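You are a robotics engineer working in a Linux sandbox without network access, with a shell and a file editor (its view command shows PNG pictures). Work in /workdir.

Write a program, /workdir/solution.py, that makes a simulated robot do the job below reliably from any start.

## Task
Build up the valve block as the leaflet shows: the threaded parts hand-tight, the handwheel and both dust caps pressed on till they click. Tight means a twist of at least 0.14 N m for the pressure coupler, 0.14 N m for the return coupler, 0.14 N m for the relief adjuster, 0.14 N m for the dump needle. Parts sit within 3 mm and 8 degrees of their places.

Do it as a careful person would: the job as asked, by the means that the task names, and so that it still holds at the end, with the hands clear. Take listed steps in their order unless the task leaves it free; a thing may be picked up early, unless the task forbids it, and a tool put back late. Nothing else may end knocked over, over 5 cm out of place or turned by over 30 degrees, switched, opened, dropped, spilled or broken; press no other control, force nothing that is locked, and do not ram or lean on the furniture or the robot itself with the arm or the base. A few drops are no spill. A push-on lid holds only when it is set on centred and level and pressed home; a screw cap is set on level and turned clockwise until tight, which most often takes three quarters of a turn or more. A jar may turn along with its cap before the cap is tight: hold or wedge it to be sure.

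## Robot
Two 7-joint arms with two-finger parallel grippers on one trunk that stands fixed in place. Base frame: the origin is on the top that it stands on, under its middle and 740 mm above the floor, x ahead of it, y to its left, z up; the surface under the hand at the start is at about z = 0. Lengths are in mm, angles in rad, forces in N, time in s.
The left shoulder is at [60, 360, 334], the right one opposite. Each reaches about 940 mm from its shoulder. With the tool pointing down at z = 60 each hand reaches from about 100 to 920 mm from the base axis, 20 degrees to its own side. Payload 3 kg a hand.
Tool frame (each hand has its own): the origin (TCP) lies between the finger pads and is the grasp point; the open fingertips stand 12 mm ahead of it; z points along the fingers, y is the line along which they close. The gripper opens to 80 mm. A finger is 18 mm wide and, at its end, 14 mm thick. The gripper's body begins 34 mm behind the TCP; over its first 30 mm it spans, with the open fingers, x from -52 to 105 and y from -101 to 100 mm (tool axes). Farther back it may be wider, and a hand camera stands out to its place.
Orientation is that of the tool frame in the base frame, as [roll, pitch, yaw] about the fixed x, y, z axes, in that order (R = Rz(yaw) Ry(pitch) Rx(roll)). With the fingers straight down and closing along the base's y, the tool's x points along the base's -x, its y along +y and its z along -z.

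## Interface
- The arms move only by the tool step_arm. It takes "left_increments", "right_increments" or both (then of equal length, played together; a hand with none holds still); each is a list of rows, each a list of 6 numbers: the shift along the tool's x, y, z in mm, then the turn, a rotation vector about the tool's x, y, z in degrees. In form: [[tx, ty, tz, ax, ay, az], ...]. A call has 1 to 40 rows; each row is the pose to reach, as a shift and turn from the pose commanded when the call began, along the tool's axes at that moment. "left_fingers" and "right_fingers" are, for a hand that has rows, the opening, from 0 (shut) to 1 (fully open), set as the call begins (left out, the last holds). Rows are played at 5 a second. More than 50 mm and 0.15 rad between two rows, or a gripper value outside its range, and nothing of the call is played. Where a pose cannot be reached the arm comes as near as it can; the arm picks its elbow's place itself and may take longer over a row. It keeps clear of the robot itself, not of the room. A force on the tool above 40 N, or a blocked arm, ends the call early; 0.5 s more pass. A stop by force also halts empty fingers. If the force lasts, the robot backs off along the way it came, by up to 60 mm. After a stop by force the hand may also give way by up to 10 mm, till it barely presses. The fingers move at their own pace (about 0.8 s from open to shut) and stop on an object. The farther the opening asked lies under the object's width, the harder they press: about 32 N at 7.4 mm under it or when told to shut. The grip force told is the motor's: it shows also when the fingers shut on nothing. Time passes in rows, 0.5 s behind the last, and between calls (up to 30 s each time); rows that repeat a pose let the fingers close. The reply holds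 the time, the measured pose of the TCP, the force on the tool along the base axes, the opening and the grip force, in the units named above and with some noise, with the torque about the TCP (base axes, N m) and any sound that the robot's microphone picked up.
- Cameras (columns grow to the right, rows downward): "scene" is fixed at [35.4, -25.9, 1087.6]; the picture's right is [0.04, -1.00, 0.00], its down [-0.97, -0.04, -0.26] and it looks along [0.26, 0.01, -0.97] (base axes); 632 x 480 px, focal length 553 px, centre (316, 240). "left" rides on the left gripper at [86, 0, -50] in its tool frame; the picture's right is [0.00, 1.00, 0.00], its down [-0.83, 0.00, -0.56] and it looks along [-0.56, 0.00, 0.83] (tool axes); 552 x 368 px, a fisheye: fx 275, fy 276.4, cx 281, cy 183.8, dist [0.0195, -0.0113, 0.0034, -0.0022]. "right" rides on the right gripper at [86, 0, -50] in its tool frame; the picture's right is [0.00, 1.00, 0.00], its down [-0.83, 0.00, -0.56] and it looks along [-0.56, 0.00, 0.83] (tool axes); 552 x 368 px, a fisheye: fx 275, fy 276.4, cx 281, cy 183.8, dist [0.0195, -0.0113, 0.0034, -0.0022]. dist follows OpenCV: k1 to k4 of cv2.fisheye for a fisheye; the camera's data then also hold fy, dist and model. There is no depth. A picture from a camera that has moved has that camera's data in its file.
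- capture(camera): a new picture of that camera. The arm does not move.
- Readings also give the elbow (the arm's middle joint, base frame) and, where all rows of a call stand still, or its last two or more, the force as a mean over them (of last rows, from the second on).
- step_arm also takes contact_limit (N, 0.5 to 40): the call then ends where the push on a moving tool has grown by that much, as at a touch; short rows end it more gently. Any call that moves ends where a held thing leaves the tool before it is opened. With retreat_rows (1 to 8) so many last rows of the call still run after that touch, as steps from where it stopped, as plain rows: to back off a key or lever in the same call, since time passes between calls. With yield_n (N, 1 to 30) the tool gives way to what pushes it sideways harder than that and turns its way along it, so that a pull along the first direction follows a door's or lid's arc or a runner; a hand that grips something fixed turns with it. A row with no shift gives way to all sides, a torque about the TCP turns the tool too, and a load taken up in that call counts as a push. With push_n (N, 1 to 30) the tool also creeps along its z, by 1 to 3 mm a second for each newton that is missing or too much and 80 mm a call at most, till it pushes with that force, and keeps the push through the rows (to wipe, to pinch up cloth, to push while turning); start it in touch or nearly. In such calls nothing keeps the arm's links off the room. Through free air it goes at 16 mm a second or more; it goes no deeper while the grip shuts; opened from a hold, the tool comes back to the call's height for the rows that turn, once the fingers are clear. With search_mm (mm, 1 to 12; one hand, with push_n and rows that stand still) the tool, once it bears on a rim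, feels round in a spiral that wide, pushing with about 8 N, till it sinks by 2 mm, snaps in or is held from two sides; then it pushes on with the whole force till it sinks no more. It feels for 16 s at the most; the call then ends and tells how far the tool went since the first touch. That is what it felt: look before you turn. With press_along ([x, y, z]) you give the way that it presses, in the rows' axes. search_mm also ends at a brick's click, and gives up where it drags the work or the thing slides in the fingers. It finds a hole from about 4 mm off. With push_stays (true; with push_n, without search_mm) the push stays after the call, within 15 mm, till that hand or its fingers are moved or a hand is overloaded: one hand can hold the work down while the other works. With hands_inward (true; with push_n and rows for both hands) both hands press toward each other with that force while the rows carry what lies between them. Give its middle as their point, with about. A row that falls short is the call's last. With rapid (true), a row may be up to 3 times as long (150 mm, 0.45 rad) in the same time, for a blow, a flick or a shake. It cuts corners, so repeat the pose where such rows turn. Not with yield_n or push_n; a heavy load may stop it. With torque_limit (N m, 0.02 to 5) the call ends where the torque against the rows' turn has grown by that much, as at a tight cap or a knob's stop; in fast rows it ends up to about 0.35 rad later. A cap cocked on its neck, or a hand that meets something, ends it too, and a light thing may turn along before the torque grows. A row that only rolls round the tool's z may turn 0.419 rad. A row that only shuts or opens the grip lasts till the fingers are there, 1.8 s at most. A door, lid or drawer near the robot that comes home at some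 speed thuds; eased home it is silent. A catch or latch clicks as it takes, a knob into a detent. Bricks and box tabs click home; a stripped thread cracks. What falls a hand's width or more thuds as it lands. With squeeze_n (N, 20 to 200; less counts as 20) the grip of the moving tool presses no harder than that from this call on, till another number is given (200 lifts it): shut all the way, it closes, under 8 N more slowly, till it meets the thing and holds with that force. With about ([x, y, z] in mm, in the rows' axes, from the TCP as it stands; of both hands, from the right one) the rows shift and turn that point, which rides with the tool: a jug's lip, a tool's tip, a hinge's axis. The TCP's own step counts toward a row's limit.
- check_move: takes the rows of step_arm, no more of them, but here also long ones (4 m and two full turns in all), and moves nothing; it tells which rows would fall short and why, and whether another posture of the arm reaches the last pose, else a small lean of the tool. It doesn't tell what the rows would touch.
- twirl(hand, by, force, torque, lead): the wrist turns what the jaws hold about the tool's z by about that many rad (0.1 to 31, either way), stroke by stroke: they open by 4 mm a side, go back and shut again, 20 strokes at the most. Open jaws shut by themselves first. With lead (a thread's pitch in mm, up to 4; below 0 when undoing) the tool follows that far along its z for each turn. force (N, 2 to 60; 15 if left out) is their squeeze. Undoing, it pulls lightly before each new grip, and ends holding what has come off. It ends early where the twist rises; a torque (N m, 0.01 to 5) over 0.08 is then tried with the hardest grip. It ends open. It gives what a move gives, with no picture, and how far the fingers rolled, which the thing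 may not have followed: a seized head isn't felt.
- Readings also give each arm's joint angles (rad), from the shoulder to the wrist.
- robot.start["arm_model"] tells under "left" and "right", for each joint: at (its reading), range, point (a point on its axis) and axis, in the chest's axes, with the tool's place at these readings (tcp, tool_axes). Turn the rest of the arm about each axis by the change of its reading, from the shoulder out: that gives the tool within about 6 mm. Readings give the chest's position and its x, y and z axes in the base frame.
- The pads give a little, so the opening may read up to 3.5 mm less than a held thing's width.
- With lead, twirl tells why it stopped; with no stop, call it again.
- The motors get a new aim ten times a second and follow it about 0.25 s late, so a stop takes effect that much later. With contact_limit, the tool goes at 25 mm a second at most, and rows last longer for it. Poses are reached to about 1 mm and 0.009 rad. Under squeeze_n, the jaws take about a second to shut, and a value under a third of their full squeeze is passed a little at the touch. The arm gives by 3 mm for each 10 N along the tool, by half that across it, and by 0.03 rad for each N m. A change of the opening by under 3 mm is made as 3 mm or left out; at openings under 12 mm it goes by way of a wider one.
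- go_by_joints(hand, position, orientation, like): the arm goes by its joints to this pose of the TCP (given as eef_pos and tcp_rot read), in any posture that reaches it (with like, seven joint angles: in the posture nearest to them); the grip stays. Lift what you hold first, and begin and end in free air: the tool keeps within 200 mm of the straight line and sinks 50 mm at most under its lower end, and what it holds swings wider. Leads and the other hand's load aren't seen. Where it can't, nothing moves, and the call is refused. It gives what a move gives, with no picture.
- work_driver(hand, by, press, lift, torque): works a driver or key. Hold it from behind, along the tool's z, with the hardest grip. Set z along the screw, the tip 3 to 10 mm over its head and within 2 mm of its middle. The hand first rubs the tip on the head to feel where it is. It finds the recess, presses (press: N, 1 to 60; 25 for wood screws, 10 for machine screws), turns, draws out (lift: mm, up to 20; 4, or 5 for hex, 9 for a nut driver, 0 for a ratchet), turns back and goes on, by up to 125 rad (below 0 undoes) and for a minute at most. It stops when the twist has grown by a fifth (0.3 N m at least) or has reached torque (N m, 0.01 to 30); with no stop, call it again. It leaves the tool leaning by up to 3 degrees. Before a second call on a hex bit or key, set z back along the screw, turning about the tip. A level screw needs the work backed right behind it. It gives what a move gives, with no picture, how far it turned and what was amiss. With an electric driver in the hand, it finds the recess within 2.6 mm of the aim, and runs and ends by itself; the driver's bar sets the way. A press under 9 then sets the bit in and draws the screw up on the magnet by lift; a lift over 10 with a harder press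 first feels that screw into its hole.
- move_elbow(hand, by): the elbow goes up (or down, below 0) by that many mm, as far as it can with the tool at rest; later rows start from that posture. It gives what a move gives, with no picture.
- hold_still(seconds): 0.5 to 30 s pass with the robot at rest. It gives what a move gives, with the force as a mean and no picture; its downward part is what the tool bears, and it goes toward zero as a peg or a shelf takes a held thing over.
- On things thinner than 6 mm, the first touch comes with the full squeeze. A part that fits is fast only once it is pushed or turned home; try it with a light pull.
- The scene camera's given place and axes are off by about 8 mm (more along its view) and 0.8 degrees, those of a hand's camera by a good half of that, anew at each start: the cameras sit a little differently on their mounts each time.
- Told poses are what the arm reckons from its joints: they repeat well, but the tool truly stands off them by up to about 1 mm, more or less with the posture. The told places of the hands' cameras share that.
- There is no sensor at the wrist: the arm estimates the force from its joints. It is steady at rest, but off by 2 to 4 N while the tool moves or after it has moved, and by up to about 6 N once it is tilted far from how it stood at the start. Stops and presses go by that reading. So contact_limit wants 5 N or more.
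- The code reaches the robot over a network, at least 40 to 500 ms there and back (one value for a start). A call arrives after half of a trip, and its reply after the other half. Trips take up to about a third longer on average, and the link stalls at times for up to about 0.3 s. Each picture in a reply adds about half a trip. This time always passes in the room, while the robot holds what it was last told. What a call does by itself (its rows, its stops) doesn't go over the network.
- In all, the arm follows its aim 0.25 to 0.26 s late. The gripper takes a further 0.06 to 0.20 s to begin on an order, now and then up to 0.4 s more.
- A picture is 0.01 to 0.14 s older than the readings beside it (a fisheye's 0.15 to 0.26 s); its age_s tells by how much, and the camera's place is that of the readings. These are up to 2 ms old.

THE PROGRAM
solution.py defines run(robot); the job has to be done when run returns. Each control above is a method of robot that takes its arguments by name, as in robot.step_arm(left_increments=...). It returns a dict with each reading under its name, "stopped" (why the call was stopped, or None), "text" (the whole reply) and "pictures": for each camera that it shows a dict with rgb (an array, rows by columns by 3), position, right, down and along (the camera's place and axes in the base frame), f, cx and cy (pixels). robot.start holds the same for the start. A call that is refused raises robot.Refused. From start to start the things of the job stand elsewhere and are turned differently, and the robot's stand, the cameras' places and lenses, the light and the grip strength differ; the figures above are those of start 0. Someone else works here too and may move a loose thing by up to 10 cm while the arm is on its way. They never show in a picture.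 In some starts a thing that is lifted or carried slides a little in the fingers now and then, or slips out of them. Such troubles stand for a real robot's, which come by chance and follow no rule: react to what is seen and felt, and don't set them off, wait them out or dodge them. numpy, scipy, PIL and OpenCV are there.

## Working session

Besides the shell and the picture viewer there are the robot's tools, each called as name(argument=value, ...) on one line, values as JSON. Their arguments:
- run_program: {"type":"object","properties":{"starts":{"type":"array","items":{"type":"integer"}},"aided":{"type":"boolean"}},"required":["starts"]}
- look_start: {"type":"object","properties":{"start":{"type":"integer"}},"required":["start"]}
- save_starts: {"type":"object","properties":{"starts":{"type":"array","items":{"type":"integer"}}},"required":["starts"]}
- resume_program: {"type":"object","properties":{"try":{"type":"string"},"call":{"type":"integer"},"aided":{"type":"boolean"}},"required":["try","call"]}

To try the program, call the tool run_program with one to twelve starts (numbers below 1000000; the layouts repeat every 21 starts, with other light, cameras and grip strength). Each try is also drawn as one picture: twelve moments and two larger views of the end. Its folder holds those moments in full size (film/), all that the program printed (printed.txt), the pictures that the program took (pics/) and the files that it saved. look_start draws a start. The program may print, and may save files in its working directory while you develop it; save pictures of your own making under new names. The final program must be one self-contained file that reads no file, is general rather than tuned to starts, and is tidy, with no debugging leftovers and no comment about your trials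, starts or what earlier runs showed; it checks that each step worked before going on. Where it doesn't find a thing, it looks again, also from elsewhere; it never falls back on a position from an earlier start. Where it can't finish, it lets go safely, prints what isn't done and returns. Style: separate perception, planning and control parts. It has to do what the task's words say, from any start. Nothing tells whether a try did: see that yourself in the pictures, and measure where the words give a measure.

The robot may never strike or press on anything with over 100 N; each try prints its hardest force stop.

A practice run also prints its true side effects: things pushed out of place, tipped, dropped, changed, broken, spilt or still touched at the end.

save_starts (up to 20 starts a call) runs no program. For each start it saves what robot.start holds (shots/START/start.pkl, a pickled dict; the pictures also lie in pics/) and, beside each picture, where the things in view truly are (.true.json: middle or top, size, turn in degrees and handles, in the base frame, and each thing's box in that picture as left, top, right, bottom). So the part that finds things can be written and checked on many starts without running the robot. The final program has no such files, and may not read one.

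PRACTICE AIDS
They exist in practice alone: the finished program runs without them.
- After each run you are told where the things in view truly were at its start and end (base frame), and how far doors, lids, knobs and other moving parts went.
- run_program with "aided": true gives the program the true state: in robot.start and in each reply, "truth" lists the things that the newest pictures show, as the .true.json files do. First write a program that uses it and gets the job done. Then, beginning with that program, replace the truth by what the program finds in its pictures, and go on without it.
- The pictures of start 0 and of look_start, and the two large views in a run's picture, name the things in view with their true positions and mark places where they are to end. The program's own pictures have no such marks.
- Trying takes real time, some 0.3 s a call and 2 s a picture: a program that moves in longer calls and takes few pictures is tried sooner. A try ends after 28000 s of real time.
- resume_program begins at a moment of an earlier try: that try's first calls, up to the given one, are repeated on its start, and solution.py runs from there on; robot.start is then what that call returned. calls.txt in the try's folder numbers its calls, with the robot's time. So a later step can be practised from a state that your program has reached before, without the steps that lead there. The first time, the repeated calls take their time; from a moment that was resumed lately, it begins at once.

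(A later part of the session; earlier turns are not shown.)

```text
  stop go_by_joints stopped (right hand): the arm was blocked; the commanded pose is now the measured one clock: 191.4
left_eef_pos: [316.9, 751.7, 527.4]
left_tcp_rot: [3.142, 0.044, -2.142]
left_contact_force: [1.3, 0.8, -0.3]
left_moment: [-0.11, 0.12, 
  lost view stopped (right hand): the arm was blocked; the commanded pose is now the measured one
  stop go_by_joints stopped (right hand): the arm was blocked (hand on something outside); the commanded pose is now the measured one clock: 192.4
left_eef_pos: [316.8, 751.7, 527.5]
left_tcp_rot: [3.142, 0.044, -2.142]
left_contact_force: [2.3, 0.9, -0.5]
left_moment: [-0.19, 0.21, 
  stop go_by_joints stopped (right hand): the arm was blocked; the commanded pose is now the measured one clock: 193.4
left_eef_pos: [316.8, 751.8, 527.5]
left_tcp_rot: [3.142, 0.044, -2.142]
left_contact_force: [1.7, 0.5, -0.4]
left_moment: [-0.09, 0.11, 
  stop go_by_joints stopped (right hand): the arm was blocked (hand on something outside); the commanded pose is now the measured one clock: 194.3
left_eef_pos: [316.8, 751.8, 527.4]
left_tcp_rot: [3.142, 0.044, -2.142]
left_contact_force: [1.4, -0.6, -0.2]
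left_moment: [0.05, 0.08, 
  stop go_by_joints stopped (right hand): the arm was blocked (hand on something outside); the commanded pose is now the measured one clock: 195.4
left_eef_pos: [317.6, 751.3, 527.3]
left_tcp_rot: [3.142, 0.044, -2.142]
left_contact_force: [0.0, 0.3, -0.4]
left_moment: [-0.04, -0.03,
  lost view stopped (right hand): the arm was blocked (hand on something outside); the commanded pose is now the measured one
195.4 close 0 check spring 2 ll 0.2 4
moved? 0 check spring [328. 321.  16.] []
  lost view the robot refused: it found no way there; nothing moved
339.9 close 8 return coupler 2 ll 0.2 11
  lost view the robot refused: it found no way there; nothing moved
363.4 close 9 pressure coupler 2 lr 0.2 12
412.7 close 12 return dust cap 0  0.2 14
moved? 12 return dust cap [ 134. -496.   12.] []
cpu 13.791110155

start 36: the program ran to its end; ended at 445 s after 316 calls; force stops 0; side effects: none; picture: runs/015_start36/film.png
truly, at the start (base frame, mm): check poppet middle [383.0, 13.0, 21.0], turned 19.0 degrees; check spring middle [403.0, -60.0, 16.0], turned -22.0 degrees; check poppet middle [405.0, -170.0, 21.0], turned -167.0 degrees; check spring middle [319.0, -65.0, 26.0], turned -99.0 degrees; relief poppet middle [414.0, -21.0, 21.0], turned 172.0 degrees; relief spring middle [426.0, 108.0, 16.0], turned -106.0 degrees; pressure coupler middle [256.0, -545.0, 33.0], turned 91.0 degrees; return coupler middle [150.0, -190.0, 13.0], turned -71.0 degrees; relief adjuster middle [408.0, -290.0, 19.0], turned 52.0 degrees; dump needle middle [202.0, -608.0, 28.0], turned 111.0 degrees; pressure dust cap middle [174.0, -280.0, 9.0], turned -47.0 degrees; return dust cap middle [396.0, -376.0, 12.0], turned -167.0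 degrees; dump handwheel middle [381.0, 199.0, 9.0], turned -65.0 degrees; leaflet middle [586.0, -145.0, 133.0], turned -102.0 degrees; coupler board middle [290.0, -415.0, 12.0], turned -90.0 degrees; poppet board middle [290.0, 55.0, 10.0], turned -90.0 degrees
truly, at the end (base frame, mm): check poppet middle [383.0, 13.0, 21.0], turned 19.0 degrees; check spring middle [403.0, -60.0, 16.0], turned -22.0 degrees; check poppet middle [405.0, -170.0, 21.0], turned -167.0 degrees; check spring middle [319.0, -65.0, 26.0], turned -99.0 degrees; relief poppet middle [414.0, -21.0, 21.0], turned 172.0 degrees; relief spring middle [426.0, 108.0, 16.0], turned -106.0 degrees; pressure coupler middle [256.0, -545.0, 33.0], turned 91.0 degrees; return coupler middle [150.0, -190.0, 13.0], turned -71.0 degrees; relief adjuster middle [408.0, -290.0, 19.0], turned 52.0 degrees; dump needle middle [202.0, -608.0, 28.0], turned 111.0 degrees; pressure dust cap middle [174.0, -280.0, 9.0], turned -47.0 degrees; return dust cap middle [396.0, -376.0, 12.0], turned -167.0 degrees; dump handwheel middle [381.0, 199.0, 9.0], turned -65.0 degrees; coupler board middle [290.0, -415.0, 12.0], turned -90.0 degrees
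_by_joints stopped (right hand): the arm was blocked; the commanded pose is now the measured one clock: 139.1
left_eef_pos: [313.9, 753.1, 528.3]
left_tcp_rot: [-3.141, 0.044, -2.138]
left_contact_force: [1.5, 0.9, 1.1]
left_moment: [-0.01, 0.2, -
  stop go_by_joints stopped (right hand): the arm was blocked; the commanded pose is now the measured one clock: 140.1
left_eef_pos: [314.1, 752.9, 528.3]
left_tcp_rot: [3.14, 0.044, -2.138]
left_contact_force: [1.1, 0.3, 0.9]
left_moment: [-0.05, 0.15, -0
  lost view stopped (right hand): the arm was blocked; the commanded pose is now the measured one
  stop go_by_joints stopped (right hand): the arm was blocked (hand on something outside); the commanded pose is now the measured one clock: 141.0
left_eef_pos: [314.0, 753.0, 528.3]
left_tcp_rot: [-3.141, 0.044, -2.138]
left_contact_force: [0.6, -0.4, 0.9]
left_moment: [0.02, 0.0, -
  stop go_by_joints stopped (right hand): the arm was blocked; the commanded pose is now the measured one clock: 142.0
left_eef_pos: [313.9, 753.1, 528.3]
left_tcp_rot: [-3.141, 0.044, -2.138]
left_contact_force: [0.3, 1.0, 1.1]
left_moment: [0.04, -0.05, 
  stop go_by_joints stopped (right hand): the arm was blocked; the commanded pose is now the measured one clock: 143.0
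left_eef_pos: [313.9, 753.2, 528.3]
left_tcp_rot: [-3.141, 0.044, -2.138]
left_contact_force: [1.0, 1.1, 0.6]
left_moment: [-0.09, 0.06, 
  stop go_by_joints stopped (right hand): the arm was blocked; the commanded pose is now the measured one clock: 143.9
left_eef_pos: [314.1, 752.9, 528.4]
left_tcp_rot: [3.141, 0.044, -2.14]
left_contact_force: [1.1, 1.1, -0.4]
left_moment: [-0.08, -0.02, 
  lost view stopped (right hand): the arm was blocked; the commanded pose is now the measured one
  stop go_by_joints stopped (right hand): the arm was blocked; the commanded pose is now the measured one clock: 144.9
left_eef_pos: [314.0, 753.0, 528.3]
left_tcp_rot: [3.14, 0.044, -2.14]
left_contact_force: [0.4, 1.8, 0.4]
left_moment: [-0.09, 0.02, -0.
  stop go_by_joints stopped (right hand): the arm was blocked; the commanded pose is now the measured one clock: 146.0
left_eef_pos: [314.1, 753.2, 527.8]
left_tcp_rot: [3.141, 0.044, -2.138]
left_contact_force: [-0.1, 1.5, 0.3]
left_moment: [0.01, -0.05, 
  lost view found no clear way for the arm
  lost view the robot refused: it found no way there; nothing moved
341.0 close 8 pressure dust cap 2 ll 0.2 14
trouble 9 relief adjuster found no clear way for the arm
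cpu 30.112563672

start 38: the program ran to its end; ended at 497 s after 290 calls; force stops 0; side effects: none; picture: runs/015_start38/film.png
truly, at the start (base frame, mm): check poppet middle [296.0, 318.0, 21.0], turned -14.0 degrees; check spring middle [166.0, -143.0, 16.0], turned -68.0 degrees; check poppet middle [428.0, 51.0, 21.0], turned 101.0 degrees; check spring middle [176.0, 256.0, 16.0], turned -132.0 degrees; relief poppet middle [138.0, 78.0, 21.0], turned -25.0 degrees; relief spring middle [193.0, 295.0, 16.0], turned 11.0 degrees; pressure coupler middle [391.0, -1.0, 33.0], turned -143.0 degrees; return coupler middle [413.0, -377.0, 28.0], turned 141.0 degrees; relief adjuster middle [419.0, -286.0, 19.0], turned -65.0 degrees; dump needle middle [96.0, -193.0, 28.0], turned 66.0 degrees; pressure dust cap middle [385.0, -463.0, 9.0], turned 172.0 degrees; dump handwheel middle [95.0, -26.0, 9.0], turned -157.0 degrees; leaflet middle [575.0, -121.0, 133.0], turned -84.0 degrees; poppet board middle [290.0, 155.0, 10.0], turned -90.0 degrees
truly, at the end (base frame, mm): check poppet middle [296.0, 318.0, 21.0], turned -14.0 degrees; check spring middle [166.0, -143.0, 16.0], turned -68.0 degrees; check poppet middle [428.0, 51.0, 21.0], turned 101.0 degrees; check spring middle [176.0, 256.0, 16.0], turned -132.0 degrees; relief poppet middle [138.0, 78.0, 21.0], turned -25.0 degrees; relief spring middle [193.0, 295.0, 16.0], turned 11.0 degrees; pressure coupler middle [391.0, -1.0, 33.0], turned -143.0 degrees; return coupler middle [413.0, -377.0, 28.0], turned 141.0 degrees; relief adjuster middle [419.0, -286.0, 19.0], turned -65.0 degrees; dump needle middle [96.0, -193.0, 28.0], turned 66.0 degrees; pressure dust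 cap middle [385.0, -463.0, 9.0], turned 172.0 degrees; return dust cap middle [94.0, -476.0, 12.0], turned -179.0 degrees; dump handwheel middle [95.0, -26.0, 9.0], turned -157.0 degrees; coupler board middle [290.0, -315.0, 12.0], turned -90.0 degrees; leaflet middle [575.0, -121.0, 133.0], turned -84.0 degrees
277.7 close 1 relief spring 1 r 0.2 5
no pick 6 dump handwheel [ 95. -26.   9.]
cpu 13.491695959

start 40: the program ran to its end; ended at 460 s after 316 calls; force stops 13, the hardest at 103 N; side effects: none; picture: runs/015_start40/film.png
truly, at the start (base frame, mm): check poppet middle [168.0, 56.0, 21.0], turned 45.0 degrees; check spring middle [263.0, 222.0, 16.0], turned -70.0 degrees; check poppet middle [437.0, -16.0, 21.0], turned 61.0 degrees; check spring middle [183.0, 133.0, 16.0], turned 133.0 degrees; relief poppet middle [361.0, -232.0, 31.0], turned -156.0 degrees; relief spring middle [375.0, 5.0, 16.0], turned -117.0 degrees; pressure coupler middle [397.0, -494.0, 33.0], turned -65.0 degrees; return coupler middle [398.0, -592.0, 28.0], turned 118.0 degrees; relief adjuster middle [294.0, -314.0, 16.0], turned -180.0 degrees; dump needle middle [124.0, -157.0, 28.0], turned -80.0 degrees; pressure dust cap middle [181.0, -247.0, 9.0], turned -2.0 degrees; return dust cap middle [427.0, -419.0, 12.0], turned -44.0 degrees; dump handwheel middle [160.0, -44.0, 9.0], turned -5.0 degrees; leaflet middle [606.0, -162.0, 133.0], turned -81.0 degrees; coupler board middle [290.0, -415.0, 12.0], turned -90.0 degrees
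truly, at the end (base frame, mm): check poppet middle [168.0, 56.0, 21.0], turned 45.0 degrees; check spring middle [263.0, 222.0, 16.0], turned -70.0 degrees; check poppet middle [437.0, -16.0, 21.0], turned 61.0 degrees; check spring middle [183.0, 133.0, 16.0], turned 133.0 degrees; relief poppet middle [361.0, -232.0, 31.0], turned -156.0 degrees; relief spring middle [375.0, 5.0, 16.0], turned -117.0 degrees; pressure coupler middle [397.0, -494.0, 33.0], turned -65.0 degrees; return coupler middle [398.0, -592.0, 28.0], turned 118.0 degrees; relief adjuster middle [294.0, -314.0, 16.0], turned -180.0 degrees; dump needle middle [124.0, -157.0, 28.0], turned -80.0 degrees; pressure dust cap middle [181.0, -247.0, 9.0], turned -2.0 degrees; return dust cap middle [427.0, -419.0, 12.0], turned -44.0 degrees; dump handwheel middle [160.0, -44.0, 9.0], turned -5.0 degrees; coupler board middle [290.0, -415.0, 12.0], turned -90.0 degrees
ings are from after the stop); the commanded pose is now the measured one clock: 227.2
left_eef_pos: [313.0, 754.2, 528.2]
left_tcp_rot: [-3.14, 0.04, -2.142]
left_contact_force: [0.2, 2.5, 1.9]
left_moment: [-0.29, 0.13, -0
trouble 0 check spring stopped (right hand): the force on the tool passed its limit at 40 N (the readings are from after the stop); the commanded pose is now the measured one
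  stop go_by_joints stopped (right hand): the force on the tool passed its limit at 103 N (the readings are from after the stop); the commanded pose is now the measured one clock: 228.4
left_eef_pos: [313.1, 754.2, 527.7]
left_tcp_rot: [-3.14, 0.04, -2.142]
left_contact_force: [-0.6, 2.9, 0.1]
left_moment: [-0.4, 0.0, -0.
  stop go_by_joints stopped (right hand): the force on the tool passed its limit at 40 N (the readings are from after the stop); the commanded pose is now the measured one clock: 229.5
left_eef_pos: [312.8, 754.3, 527.7]
left_tcp_rot: [-3.14, 0.04, -2.139]
left_contact_force: [0.2, 2.7, -0.9]
left_moment: [-0.37, 0.17, -
  stop go_by_joints stopped (right hand): the force on the tool passed its limit at 40 N (the readings are from after the stop); the commanded pose is now the measured one clock: 230.7
left_eef_pos: [312.7, 754.4, 527.7]
left_tcp_rot: [-3.14, 0.04, -2.142]
left_contact_force: [-0.8, 2.8, -0.7]
left_moment: [-0.36, -0.04,
  stop go_by_joints stopped (right hand): the force on the tool passed its limit at 40 N (the readings are from after the stop); the commanded pose is now the measured one clock: 231.7
left_eef_pos: [313.0, 754.2, 527.6]
left_tcp_rot: [-3.14, 0.038, -2.142]
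left_contact_force: [-1.4, 0.8, 0.3]
left_moment: [-0.13, -0.11,
  lost view stopped (right hand): the force on the tool passed its limit at 40 N (the readings are from after the stop); the commanded pose is now the measured one
  stop go_by_joints stopped (right hand): the force on the tool passed its limit at 40 N (the readings are from after the stop); the commanded pose is now the measured one clock: 232.8
left_eef_pos: [312.7, 754.4, 527.7]
left_tcp_rot: [-3.14, 0.04, -2.142]
left_contact_force: [-1.5, 1.2, 0.8]
left_moment: [-0.18, -0.08, 
240.3 close 1 check spring 2 rr 0.1 6
  lost view the robot refused: it found no way there; nothing moved
320.4 close 6 dump needle 2 ll 0.2 9
  lost view the robot refused: it found no way there; nothing moved
374.0 close 8 pressure dust cap 2 ll 0.1 17
no pick 8 pressure dust cap [ 181. -247.    9.]
cpu 24.674055906

start 41: the program ran to its end; ended at 431 s after 307 calls; force stops 2, the hardest at 47 N; side effects: none; picture: runs/015_start41/film.png
truly, at the start (base frame, mm): check poppet middle [393.0, 302.0, 21.0], turned -19.0 degrees; check spring middle [482.0, 527.0, 16.0], turned 171.0 degrees; check poppet middle [187.0, 448.0, 21.0], turned -52.0 degrees; check spring middle [43.0, 190.0, 16.0], turned 156.0 degrees; relief poppet middle [383.0, 219.0, 21.0], turned -114.0 degrees; relief spring middle [401.0, 66.0, 16.0], turned 130.0 degrees; pressure coupler middle [234.0, -266.0, 33.0], turned 70.0 degrees; return coupler middle [148.0, 10.0, 28.0], turned -77.0 degrees; relief adjuster middle [230.0, -216.0, 19.0], turned 78.0 degrees; dump needle middle [388.0, -228.0, 28.0], turned -32.0 degrees; pressure dust cap middle [306.0, -279.0, 9.0], turned 78.0 degrees; return dust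 cap middle [88.0, 3.0, 12.0], turned -83.0 degrees; dump handwheel middle [474.0, 343.0, 9.0], turned -137.0 degrees; leaflet middle [565.0, 1.0, 133.0], turned -96.0 degrees; poppet board middle [290.0, 355.0, 10.0], turned -90.0 degrees
truly, at the end (base frame, mm): check spring middle [482.0, 527.0, 16.0], turned 171.0 degrees; check spring middle [43.0, 190.0, 16.0], turned 156.0 degrees; relief poppet middle [383.0, 219.0, 21.0], turned -114.0 degrees; relief spring middle [401.0, -21.0, 16.0], turned 132.0 degrees; pressure coupler middle [234.0, -266.0, 33.0], turned 70.0 degrees; return coupler middle [148.0, 10.0, 28.0], turned -77.0 degrees; relief adjuster middle [230.0, -216.0, 19.0], turned 78.0 degrees; dump needle middle [388.0, -228.0, 28.0], turned -32.0 degrees; pressure dust cap middle [306.0, -279.0, 9.0], turned 78.0 degrees; return dust cap middle [88.0, 3.0, 12.0], turned -83.0 degrees; coupler board middle [290.0, -115.0, 12.0], turned -90.0 degrees; leaflet middle [565.0, 1.0, 133.0], turned -96.0 degrees
  stop go_by_joints stopped (right hand): the force on the tool passed its limit at 47 N (the readings are from after the stop); the commanded pose is now the measured one clock: 128.2
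left_eef_pos: [312.7, 753.2, 528.2]
left_tcp_rot: [-3.14, 0.04, -2.145]
left_contact_force: [0.3, 0.7, 2.1]
left_moment: [0.01, 0.17, -0.
  stop go_by_joints stopped (right hand): the force on the tool passed its limit at 40 N (the readings are from after the stop); the commanded pose is now the measured one clock: 129.3
left_eef_pos: [313.6, 753.0, 528.0]
left_tcp_rot: [-3.14, 0.04, -2.145]
left_contact_force: [0.7, 1.5, 3.4]
left_moment: [-0.05, 0.1, -0.
  lost view the robot refused: it found no way there; nothing moved
218.4 close 1 check poppet 0  0.2 5
moved? 1 check poppet [187. 448.  21.] []
284.6 close 5 check spring 1 r 0.2 7
310.3 6 relief spring [401.  65.  16.] right pitch 0 cost 0.0 0.6 err [-0.9 -0.3  0.1] MOVED
no pick 8 return dust cap [88.  3. 12.]
cpu 17.470379185

start 21: the program ran to its end; ended at 513 s after 317 calls; force stops 0; side effects: none; picture: runs/015_start21/film.png
truly, at the start (base frame, mm): check poppet middle [424.0, 314.0, 21.0], turned -2.0 degrees; check spring middle [391.0, 259.0, 16.0], turned 79.0 degrees; check poppet middle [437.0, 181.0, 21.0], turned 113.0 degrees; check spring middle [161.0, -33.0, 16.0], turned -72.0 degrees; relief poppet middle [190.0, 76.0, 21.0], turned 13.0 degrees; relief spring middle [235.0, -189.0, 26.0], turned 8.0 degrees; pressure coupler middle [331.0, -434.0, 33.0], turned -158.0 degrees; return coupler middle [362.0, -494.0, 28.0], turned 168.0 degrees; relief adjuster middle [212.0, -446.0, 19.0], turned 11.0 degrees; dump needle middle [480.0, -335.0, 28.0], turned -171.0 degrees; pressure dust cap middle [146.0, -213.0, 9.0], turned 122.0 degrees; return dust cap middle [400.0, -244.0, 12.0], turned -155.0 degrees; dump handwheel middle [269.0, 311.0, 9.0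], turned -121.0 degrees; leaflet middle [577.0, -69.0, 133.0], turned -103.0 degrees; coupler board middle [290.0, -315.0, 12.0], turned -90.0 degrees
truly, at the end (base frame, mm): check poppet middle [424.0, 314.0, 21.0], turned -2.0 degrees; check spring middle [391.0, 259.0, 16.0], turned 79.0 degrees; check poppet middle [437.0, 181.0, 21.0], turned 113.0 degrees; check spring middle [161.0, -33.0, 16.0], turned -72.0 degrees; relief poppet middle [190.0, 76.0, 21.0], turned 13.0 degrees; relief spring middle [235.0, -189.0, 26.0], turned 8.0 degrees; pressure coupler middle [331.0, -434.0, 33.0], turned -158.0 degrees; return coupler middle [362.0, -494.0, 28.0], turned 168.0 degrees; relief adjuster middle [212.0, -446.0, 19.0], turned 11.0 degrees; dump needle middle [480.0, -335.0, 28.0], turned -171.0 degrees; pressure dust cap middle [146.0, -213.0, 9.0], turned 122.0 degrees; return dust cap middle [400.0, -244.0, 12.0], turned -155.0 degrees; dump handwheel middle [269.0, 311.0, 9.0], turned -121.0 degrees; coupler board middle [290.0, -315.0, 12.0], turned -90.0 degrees
  lost view the robot refused: it found no way there; nothing moved
491.2 close 11 relief adjuster 0  0.1 17
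moved? 11 relief adjuster [ 212. -446.   19.] []
cpu 17.332090262

start 25: the program ran to its end; ended at 546 s after 338 calls; force stops 2, the hardest at 40 N; side effects: none; picture: runs/015_start25/film.png
truly, at the start (base frame, mm): check poppet middle [383.0, 320.0, 21.0], turned -33.0 degrees; check spring middle [99.0, -42.0, 16.0], turned -5.0 degrees; check poppet middle [175.0, -181.0, 21.0], turned 128.0 degrees; check spring middle [457.0, 175.0, 16.0], turned -87.0 degrees; relief poppet middle [93.0, -201.0, 21.0], turned 135.0 degrees; relief spring middle [268.0, 343.0, 16.0], turned -54.0 degrees; pressure coupler middle [415.0, 3.0, 33.0], turned -125.0 degrees; return coupler middle [309.0, -193.0, 38.0], turned -174.0 degrees; relief adjuster middle [250.0, -184.0, 29.0], turned 99.0 degrees; dump needle middle [343.0, -478.0, 28.0], turned 75.0 degrees; pressure dust cap middle [412.0, -60.0, 9.0], turned 68.0 degrees; return dust cap middle [240.0, -440.0, 12.0], turned -65.0 degrees; dump handwheel middle [94.0, 61.0, 9.0], turned 66.0 degrees; leaflet middle [583.0, -138.0, 133.0], turned -84.0 degrees; poppet board middle [290.0, 155.0, 10.0], turned -90.0 degrees
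truly, at the end (base frame, mm): check poppet middle [383.0, 320.0, 21.0], turned -33.0 degrees; check spring middle [99.0, -42.0, 16.0], turned -5.0 degrees; check poppet middle [175.0, -181.0, 21.0], turned 128.0 degrees; check spring middle [457.0, 175.0, 16.0], turned -87.0 degrees; relief poppet middle [93.0, -201.0, 21.0], turned 135.0 degrees; relief spring middle [268.0, 343.0, 16.0], turned -54.0 degrees; pressure coupler middle [415.0, 3.0, 33.0], turned -125.0 degrees; return coupler middle [309.0, -193.0, 38.0], turned -174.0 degrees; relief adjuster middle [250.0, -184.0, 29.0], turned 99.0 degrees; dump needle middle [343.0, -478.0, 28.0], turned 75.0 degrees; pressure dust cap middle [412.0, -60.0, 9.0], turned 68.0 degrees; return dust cap middle [240.0, -440.0, 12.0], turned -65.0 degrees; dump handwheel middle [118.0, 123.0, 9.0], turned 59.0 degrees; coupler board middle [290.0, -315.0, 12.0], turned -90.0 degrees; leaflet middle [583.0, -138.0, 133.0], turned -84.0 degrees
ght hand): the arm was blocked (hand on something outside); the commanded pose is now the measured one clock: 166.6
left_eef_pos: [315.0, 753.3, 527.8]
left_tcp_rot: [3.141, 0.042, -2.138]
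left_contact_force: [1.1, 1.3, 1.0]
left_moment: [-0.34, 0.1, -0
  lost view stopped (right hand): the arm was blocked (hand on something outside); the commanded pose is now the measured one
  stop go_by_joints stopped (right hand): the arm was blocked (hand on something outside); the commanded pose is now the measured one clock: 167.8
left_eef_pos: [314.7, 753.5, 527.7]
left_tcp_rot: [3.141, 0.042, -2.138]
left_contact_force: [1.1, 2.4, 0.7]
left_moment: [-0.37, 0.1, -0
  stop go_by_joints stopped (right hand): the arm was blocked (hand on something outside); the commanded pose is now the measured one clock: 169.0
left_eef_pos: [315.0, 753.4, 527.6]
left_tcp_rot: [3.141, 0.042, -2.138]
left_contact_force: [0.2, 2.7, 0.6]
left_moment: [-0.35, -0.02, 
  stop go_by_joints stopped (right hand): the arm was blocked (hand on something outside); the commanded pose is now the measured one clock: 170.2
left_eef_pos: [315.3, 753.2, 527.5]
left_tcp_rot: [3.141, 0.042, -2.138]
left_contact_force: [0.6, 2.7, 0.8]
left_moment: [-0.3, 0.02, -0
  stop go_by_joints stopped (right hand): the arm was blocked (hand on something outside); the commanded pose is now the measured one clock: 171.3
left_eef_pos: [315.7, 752.8, 527.6]
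left_tcp_rot: [3.141, 0.044, -2.138]
left_contact_force: [-0.4, 3.0, 0.9]
left_moment: [-0.2, -0.1, 0
  lost view stopped (right hand): the arm was blocked (hand on something outside); the commanded pose is now the measured one
  stop go_by_joints stopped (right hand): the arm was blocked; the commanded pose is now the measured one clock: 240.7
left_eef_pos: [313.8, 753.5, 528.2]
left_tcp_rot: [3.138, 0.042, -2.14]
left_contact_force: [0.3, 2.9, 0.2]
left_moment: [-0.25, -0.12, -
  stop go_by_joints stopped (right hand): the force on the tool passed its limit at 40 N (the readings are from after the stop); the commanded pose is now the measured one clock: 242.1
left_eef_pos: [313.3, 754.0, 528.3]
left_tcp_rot: [3.138, 0.042, -2.14]
left_contact_force: [0.5, 3.1, 0.9]
left_moment: [-0.3, 0.0, 0.07
trouble 1 check poppet the robot refused: it found no way there; nothing moved
319.5 3 dump handwheel [94. 61.  9.] right pitch 15 cost 1.0 1.8 err [-0.01 -0.25  0.18] MOVED
trouble 11 return dust cap the robot refused: it found no way there; nothing moved
cpu 20.106962266

start 30: the program ran to its end; ended at 430 s after 303 calls; force stops 0; side effects: none; picture: runs/015_start30/film.png
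truly, at the start (base frame, mm): check poppet middle [60.0, -81.0, 21.0], turned -11.0 degrees; check spring middle [336.0, -88.0, 16.0], turned 21.0 degrees; check poppet middle [54.0, -148.0, 21.0], turned -23.0 degrees; check spring middle [376.0, -271.0, 16.0], turned -179.0 degrees; relief poppet middle [340.0, -353.0, 21.0], turned 3.0 degrees; relief spring middle [407.0, -181.0, 16.0], turned 1.0 degrees; pressure coupler middle [126.0, -234.0, 33.0], turned -75.0 degrees; return coupler middle [105.0, -606.0, 28.0], turned 27.0 degrees; relief adjuster middle [274.0, -669.0, 19.0], turned -153.0 degrees; dump needle middle [50.0, -580.0, 28.0], turned 26.0 degrees; pressure dust cap middle [206.0, -618.0, 9.0], turned -39.0 degrees; return dust cap middle [413.0, -535.0, 12.0], turned -26.0 degrees; dump handwheel middle [133.0, -168.0, 9.0], turned 43.0 degrees; leaflet middle [553.0, -255.0, 133.0], turned -97.0 degrees; coupler board middle [240.0, -465.0, 12.0], turned -90.0 degrees
truly, at the end (base frame, mm): check poppet middle [60.0, -81.0, 21.0], turned -11.0 degrees; check spring middle [336.0, -88.0, 16.0], turned 21.0 degrees; check poppet middle [54.0, -148.0, 21.0], turned -23.0 degrees; check spring middle [376.0, -271.0, 16.0], turned -179.0 degrees; relief poppet middle [340.0, -353.0, 21.0], turned 3.0 degrees; relief spring middle [407.0, -181.0, 16.0], turned 1.0 degrees; pressure coupler middle [126.0, -234.0, 33.0], turned -75.0 degrees; return coupler middle [105.0, -606.0, 28.0], turned 27.0 degrees; relief adjuster middle [274.0, -669.0, 19.0], turned -153.0 degrees; dump needle middle [50.0, -580.0, 28.0], turned 26.0 degrees; pressure dust cap middle [206.0, -618.0, 9.0], turned -39.0 degrees; return dust cap middle [413.0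, -535.0, 12.0], turned -26.0 degrees; dump handwheel middle [133.0, -168.0, 9.0], turned 43.0 degrees; coupler board middle [240.0, -465.0, 12.0], turned -90.0 degrees
  lost view the robot refused: it found no way there; nothing moved
  lost view the robot refused: it found no way there; nothing moved
  lost view the robot refused: it found no way there; nothing moved
205.3 close 0 check poppet 2 ll 0.2 7
  lost view found no clear way for the arm
  lost view found no clear way for the arm
235.5 close 2 check poppet 2 ll 0.1 20
moved? 2 check poppet [  54. -148.   21.] []
  lost view found no clear way for the arm
  lost view found no clear way for the arm
235.5 close 3 dump handwheel 2 ll 0.1 31
moved? 3 dump handwheel [ 133. -168.    9.] []
cpu 37.126349776

start 32: the program ran to its end; ended at 480 s after 340 calls; force stops 5, the hardest at 42 N; side effects: none; picture: runs/015_start32/film.png
truly, at the start (base frame, mm): check poppet middle [247.0, 387.0, 21.0], turned 168.0 degrees; check spring middle [264.0, 126.0, 26.0], turned 0.0 degrees; check poppet middle [355.0, 67.0, 31.0], turned -93.0 degrees; check spring middle [185.0, 198.0, 16.0], turned -150.0 degrees; relief spring middle [176.0, 242.0, 16.0], turned 133.0 degrees; pressure coupler middle [193.0, -80.0, 33.0], turned -134.0 degrees; return coupler middle [400.0, 50.0, 28.0], turned -10.0 degrees; relief adjuster middle [179.0, 33.0, 19.0], turned 121.0 degrees; dump needle middle [243.0, -348.0, 28.0], turned -163.0 degrees; pressure dust cap middle [57.0, -85.0, 9.0], turned -168.0 degrees; return dust cap middle [376.0, -424.0, 12.0], turned 57.0 degrees; dump handwheel middle [393.0, 289.0, 9.0], turned -57.0 degrees; leaflet middle [565.0, 71.0, 133.0], turned -89.0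 degrees; coupler board middle [290.0, -215.0, 12.0], turned -90.0 degrees; poppet board middle [290.0, 255.0, 10.0], turned -90.0 degrees
truly, at the end (base frame, mm): relief spring middle [176.0, 242.0, 16.0], turned 133.0 degrees; pressure coupler middle [193.0, -80.0, 33.0], turned -134.0 degrees; return coupler middle [400.0, 50.0, 28.0], turned -10.0 degrees; relief adjuster middle [179.0, 33.0, 19.0], turned 121.0 degrees; dump needle middle [243.0, -348.0, 28.0], turned -163.0 degrees; pressure dust cap middle [57.0, -85.0, 9.0], turned -168.0 degrees; return dust cap middle [376.0, -424.0, 12.0], turned 57.0 degrees; dump handwheel middle [393.0, 289.0, 9.0], turned -57.0 degrees; coupler board middle [290.0, -215.0, 12.0], turned -90.0 degrees
.3]
left_tcp_rot: [3.138, 0.042, -2.141]
left_contact_force: [2.0, 1.1, 1.0]
left_moment: [-0.15, 0.14, 0
  stop go_by_joints stopped (right hand): the force on the tool passed its limit at 42 N (the readings are from after the stop); the commanded pose is now the measured one clock: 117.2
left_eef_pos: [313.0, 754.2, 528.3]
left_tcp_rot: [3.138, 0.042, -2.141]
left_contact_force: [0.7, 0.7, 1.1]
left_moment: [-0.09, 0.04, 0
  stop go_by_joints stopped (right hand): the force on the tool passed its limit at 40 N (the readings are from after the stop); the commanded pose is now the measured one clock: 118.2
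left_eef_pos: [312.9, 754.2, 528.2]
left_tcp_rot: [3.138, 0.042, -2.141]
left_contact_force: [-0.3, 1.0, -0.2]
left_moment: [-0.14, -0.04
  stop go_by_joints stopped (right hand): the force on the tool passed its limit at 42 N (the readings are from after the stop); the commanded pose is now the measured one clock: 119.2
left_eef_pos: [312.1, 754.5, 527.9]
left_tcp_rot: [3.138, 0.042, -2.141]
left_contact_force: [0.3, 1.2, -0.6]
left_moment: [-0.23, 0.07, 
  lost view stopped (right hand): the force on the tool passed its limit at 42 N (the readings are from after the stop); the commanded pose is now the measured one
  stop go_by_joints stopped (right hand): the force on the tool passed its limit at 40 N (the readings are from after the stop); the commanded pose is now the measured one clock: 120.7
left_eef_pos: [312.0, 754.5, 527.8]
left_tcp_rot: [3.138, 0.042, -2.141]
left_contact_force: [1.2, 0.5, 0.3]
left_moment: [-0.23, 0.1, 0.
  lost view the robot refused: it found no way there; nothing moved
220.3 close 0 check poppet 1 l 0.1 8
  stop step_arm  clock: 229.9
left_eef_pos: [247.0, 405.4, 105.4]
left_tcp_rot: [-3.142, -0.262, -1.571]
left_contact_force: [-1.0, -1.2, 0.5]
left_moment: [0.22, -0.0
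  lost view found no clear way for the arm
246.8 close 1 dump handwheel 2 ll 0.2 17
  stop step_arm  clock: 300.2
left_eef_pos: [185.0, 198.0, 81.5]
left_tcp_rot: [-3.14, 0.003, 2.62]
left_contact_force: [0.4, 0.3, 1.5]
left_moment: [-0.1, 0.02, 0.04]
367.7 6 check poppet [355.  67.  31.] left pitch 0 cost 1.2 1.8 err [0.  0.2 0.1] MOVED
  lost view the robot refused: it found no way there; nothing moved
  lost view the robot refused: it found no way there; nothing moved
443.3 close 10 pressure dust cap 2 ll 0.2 25
moved? 10 pressure dust cap [ 57. -85.   9.] []
trouble 11 dump needle the robot refused: it found no way there; nothing moved
cpu 27.278148191
```

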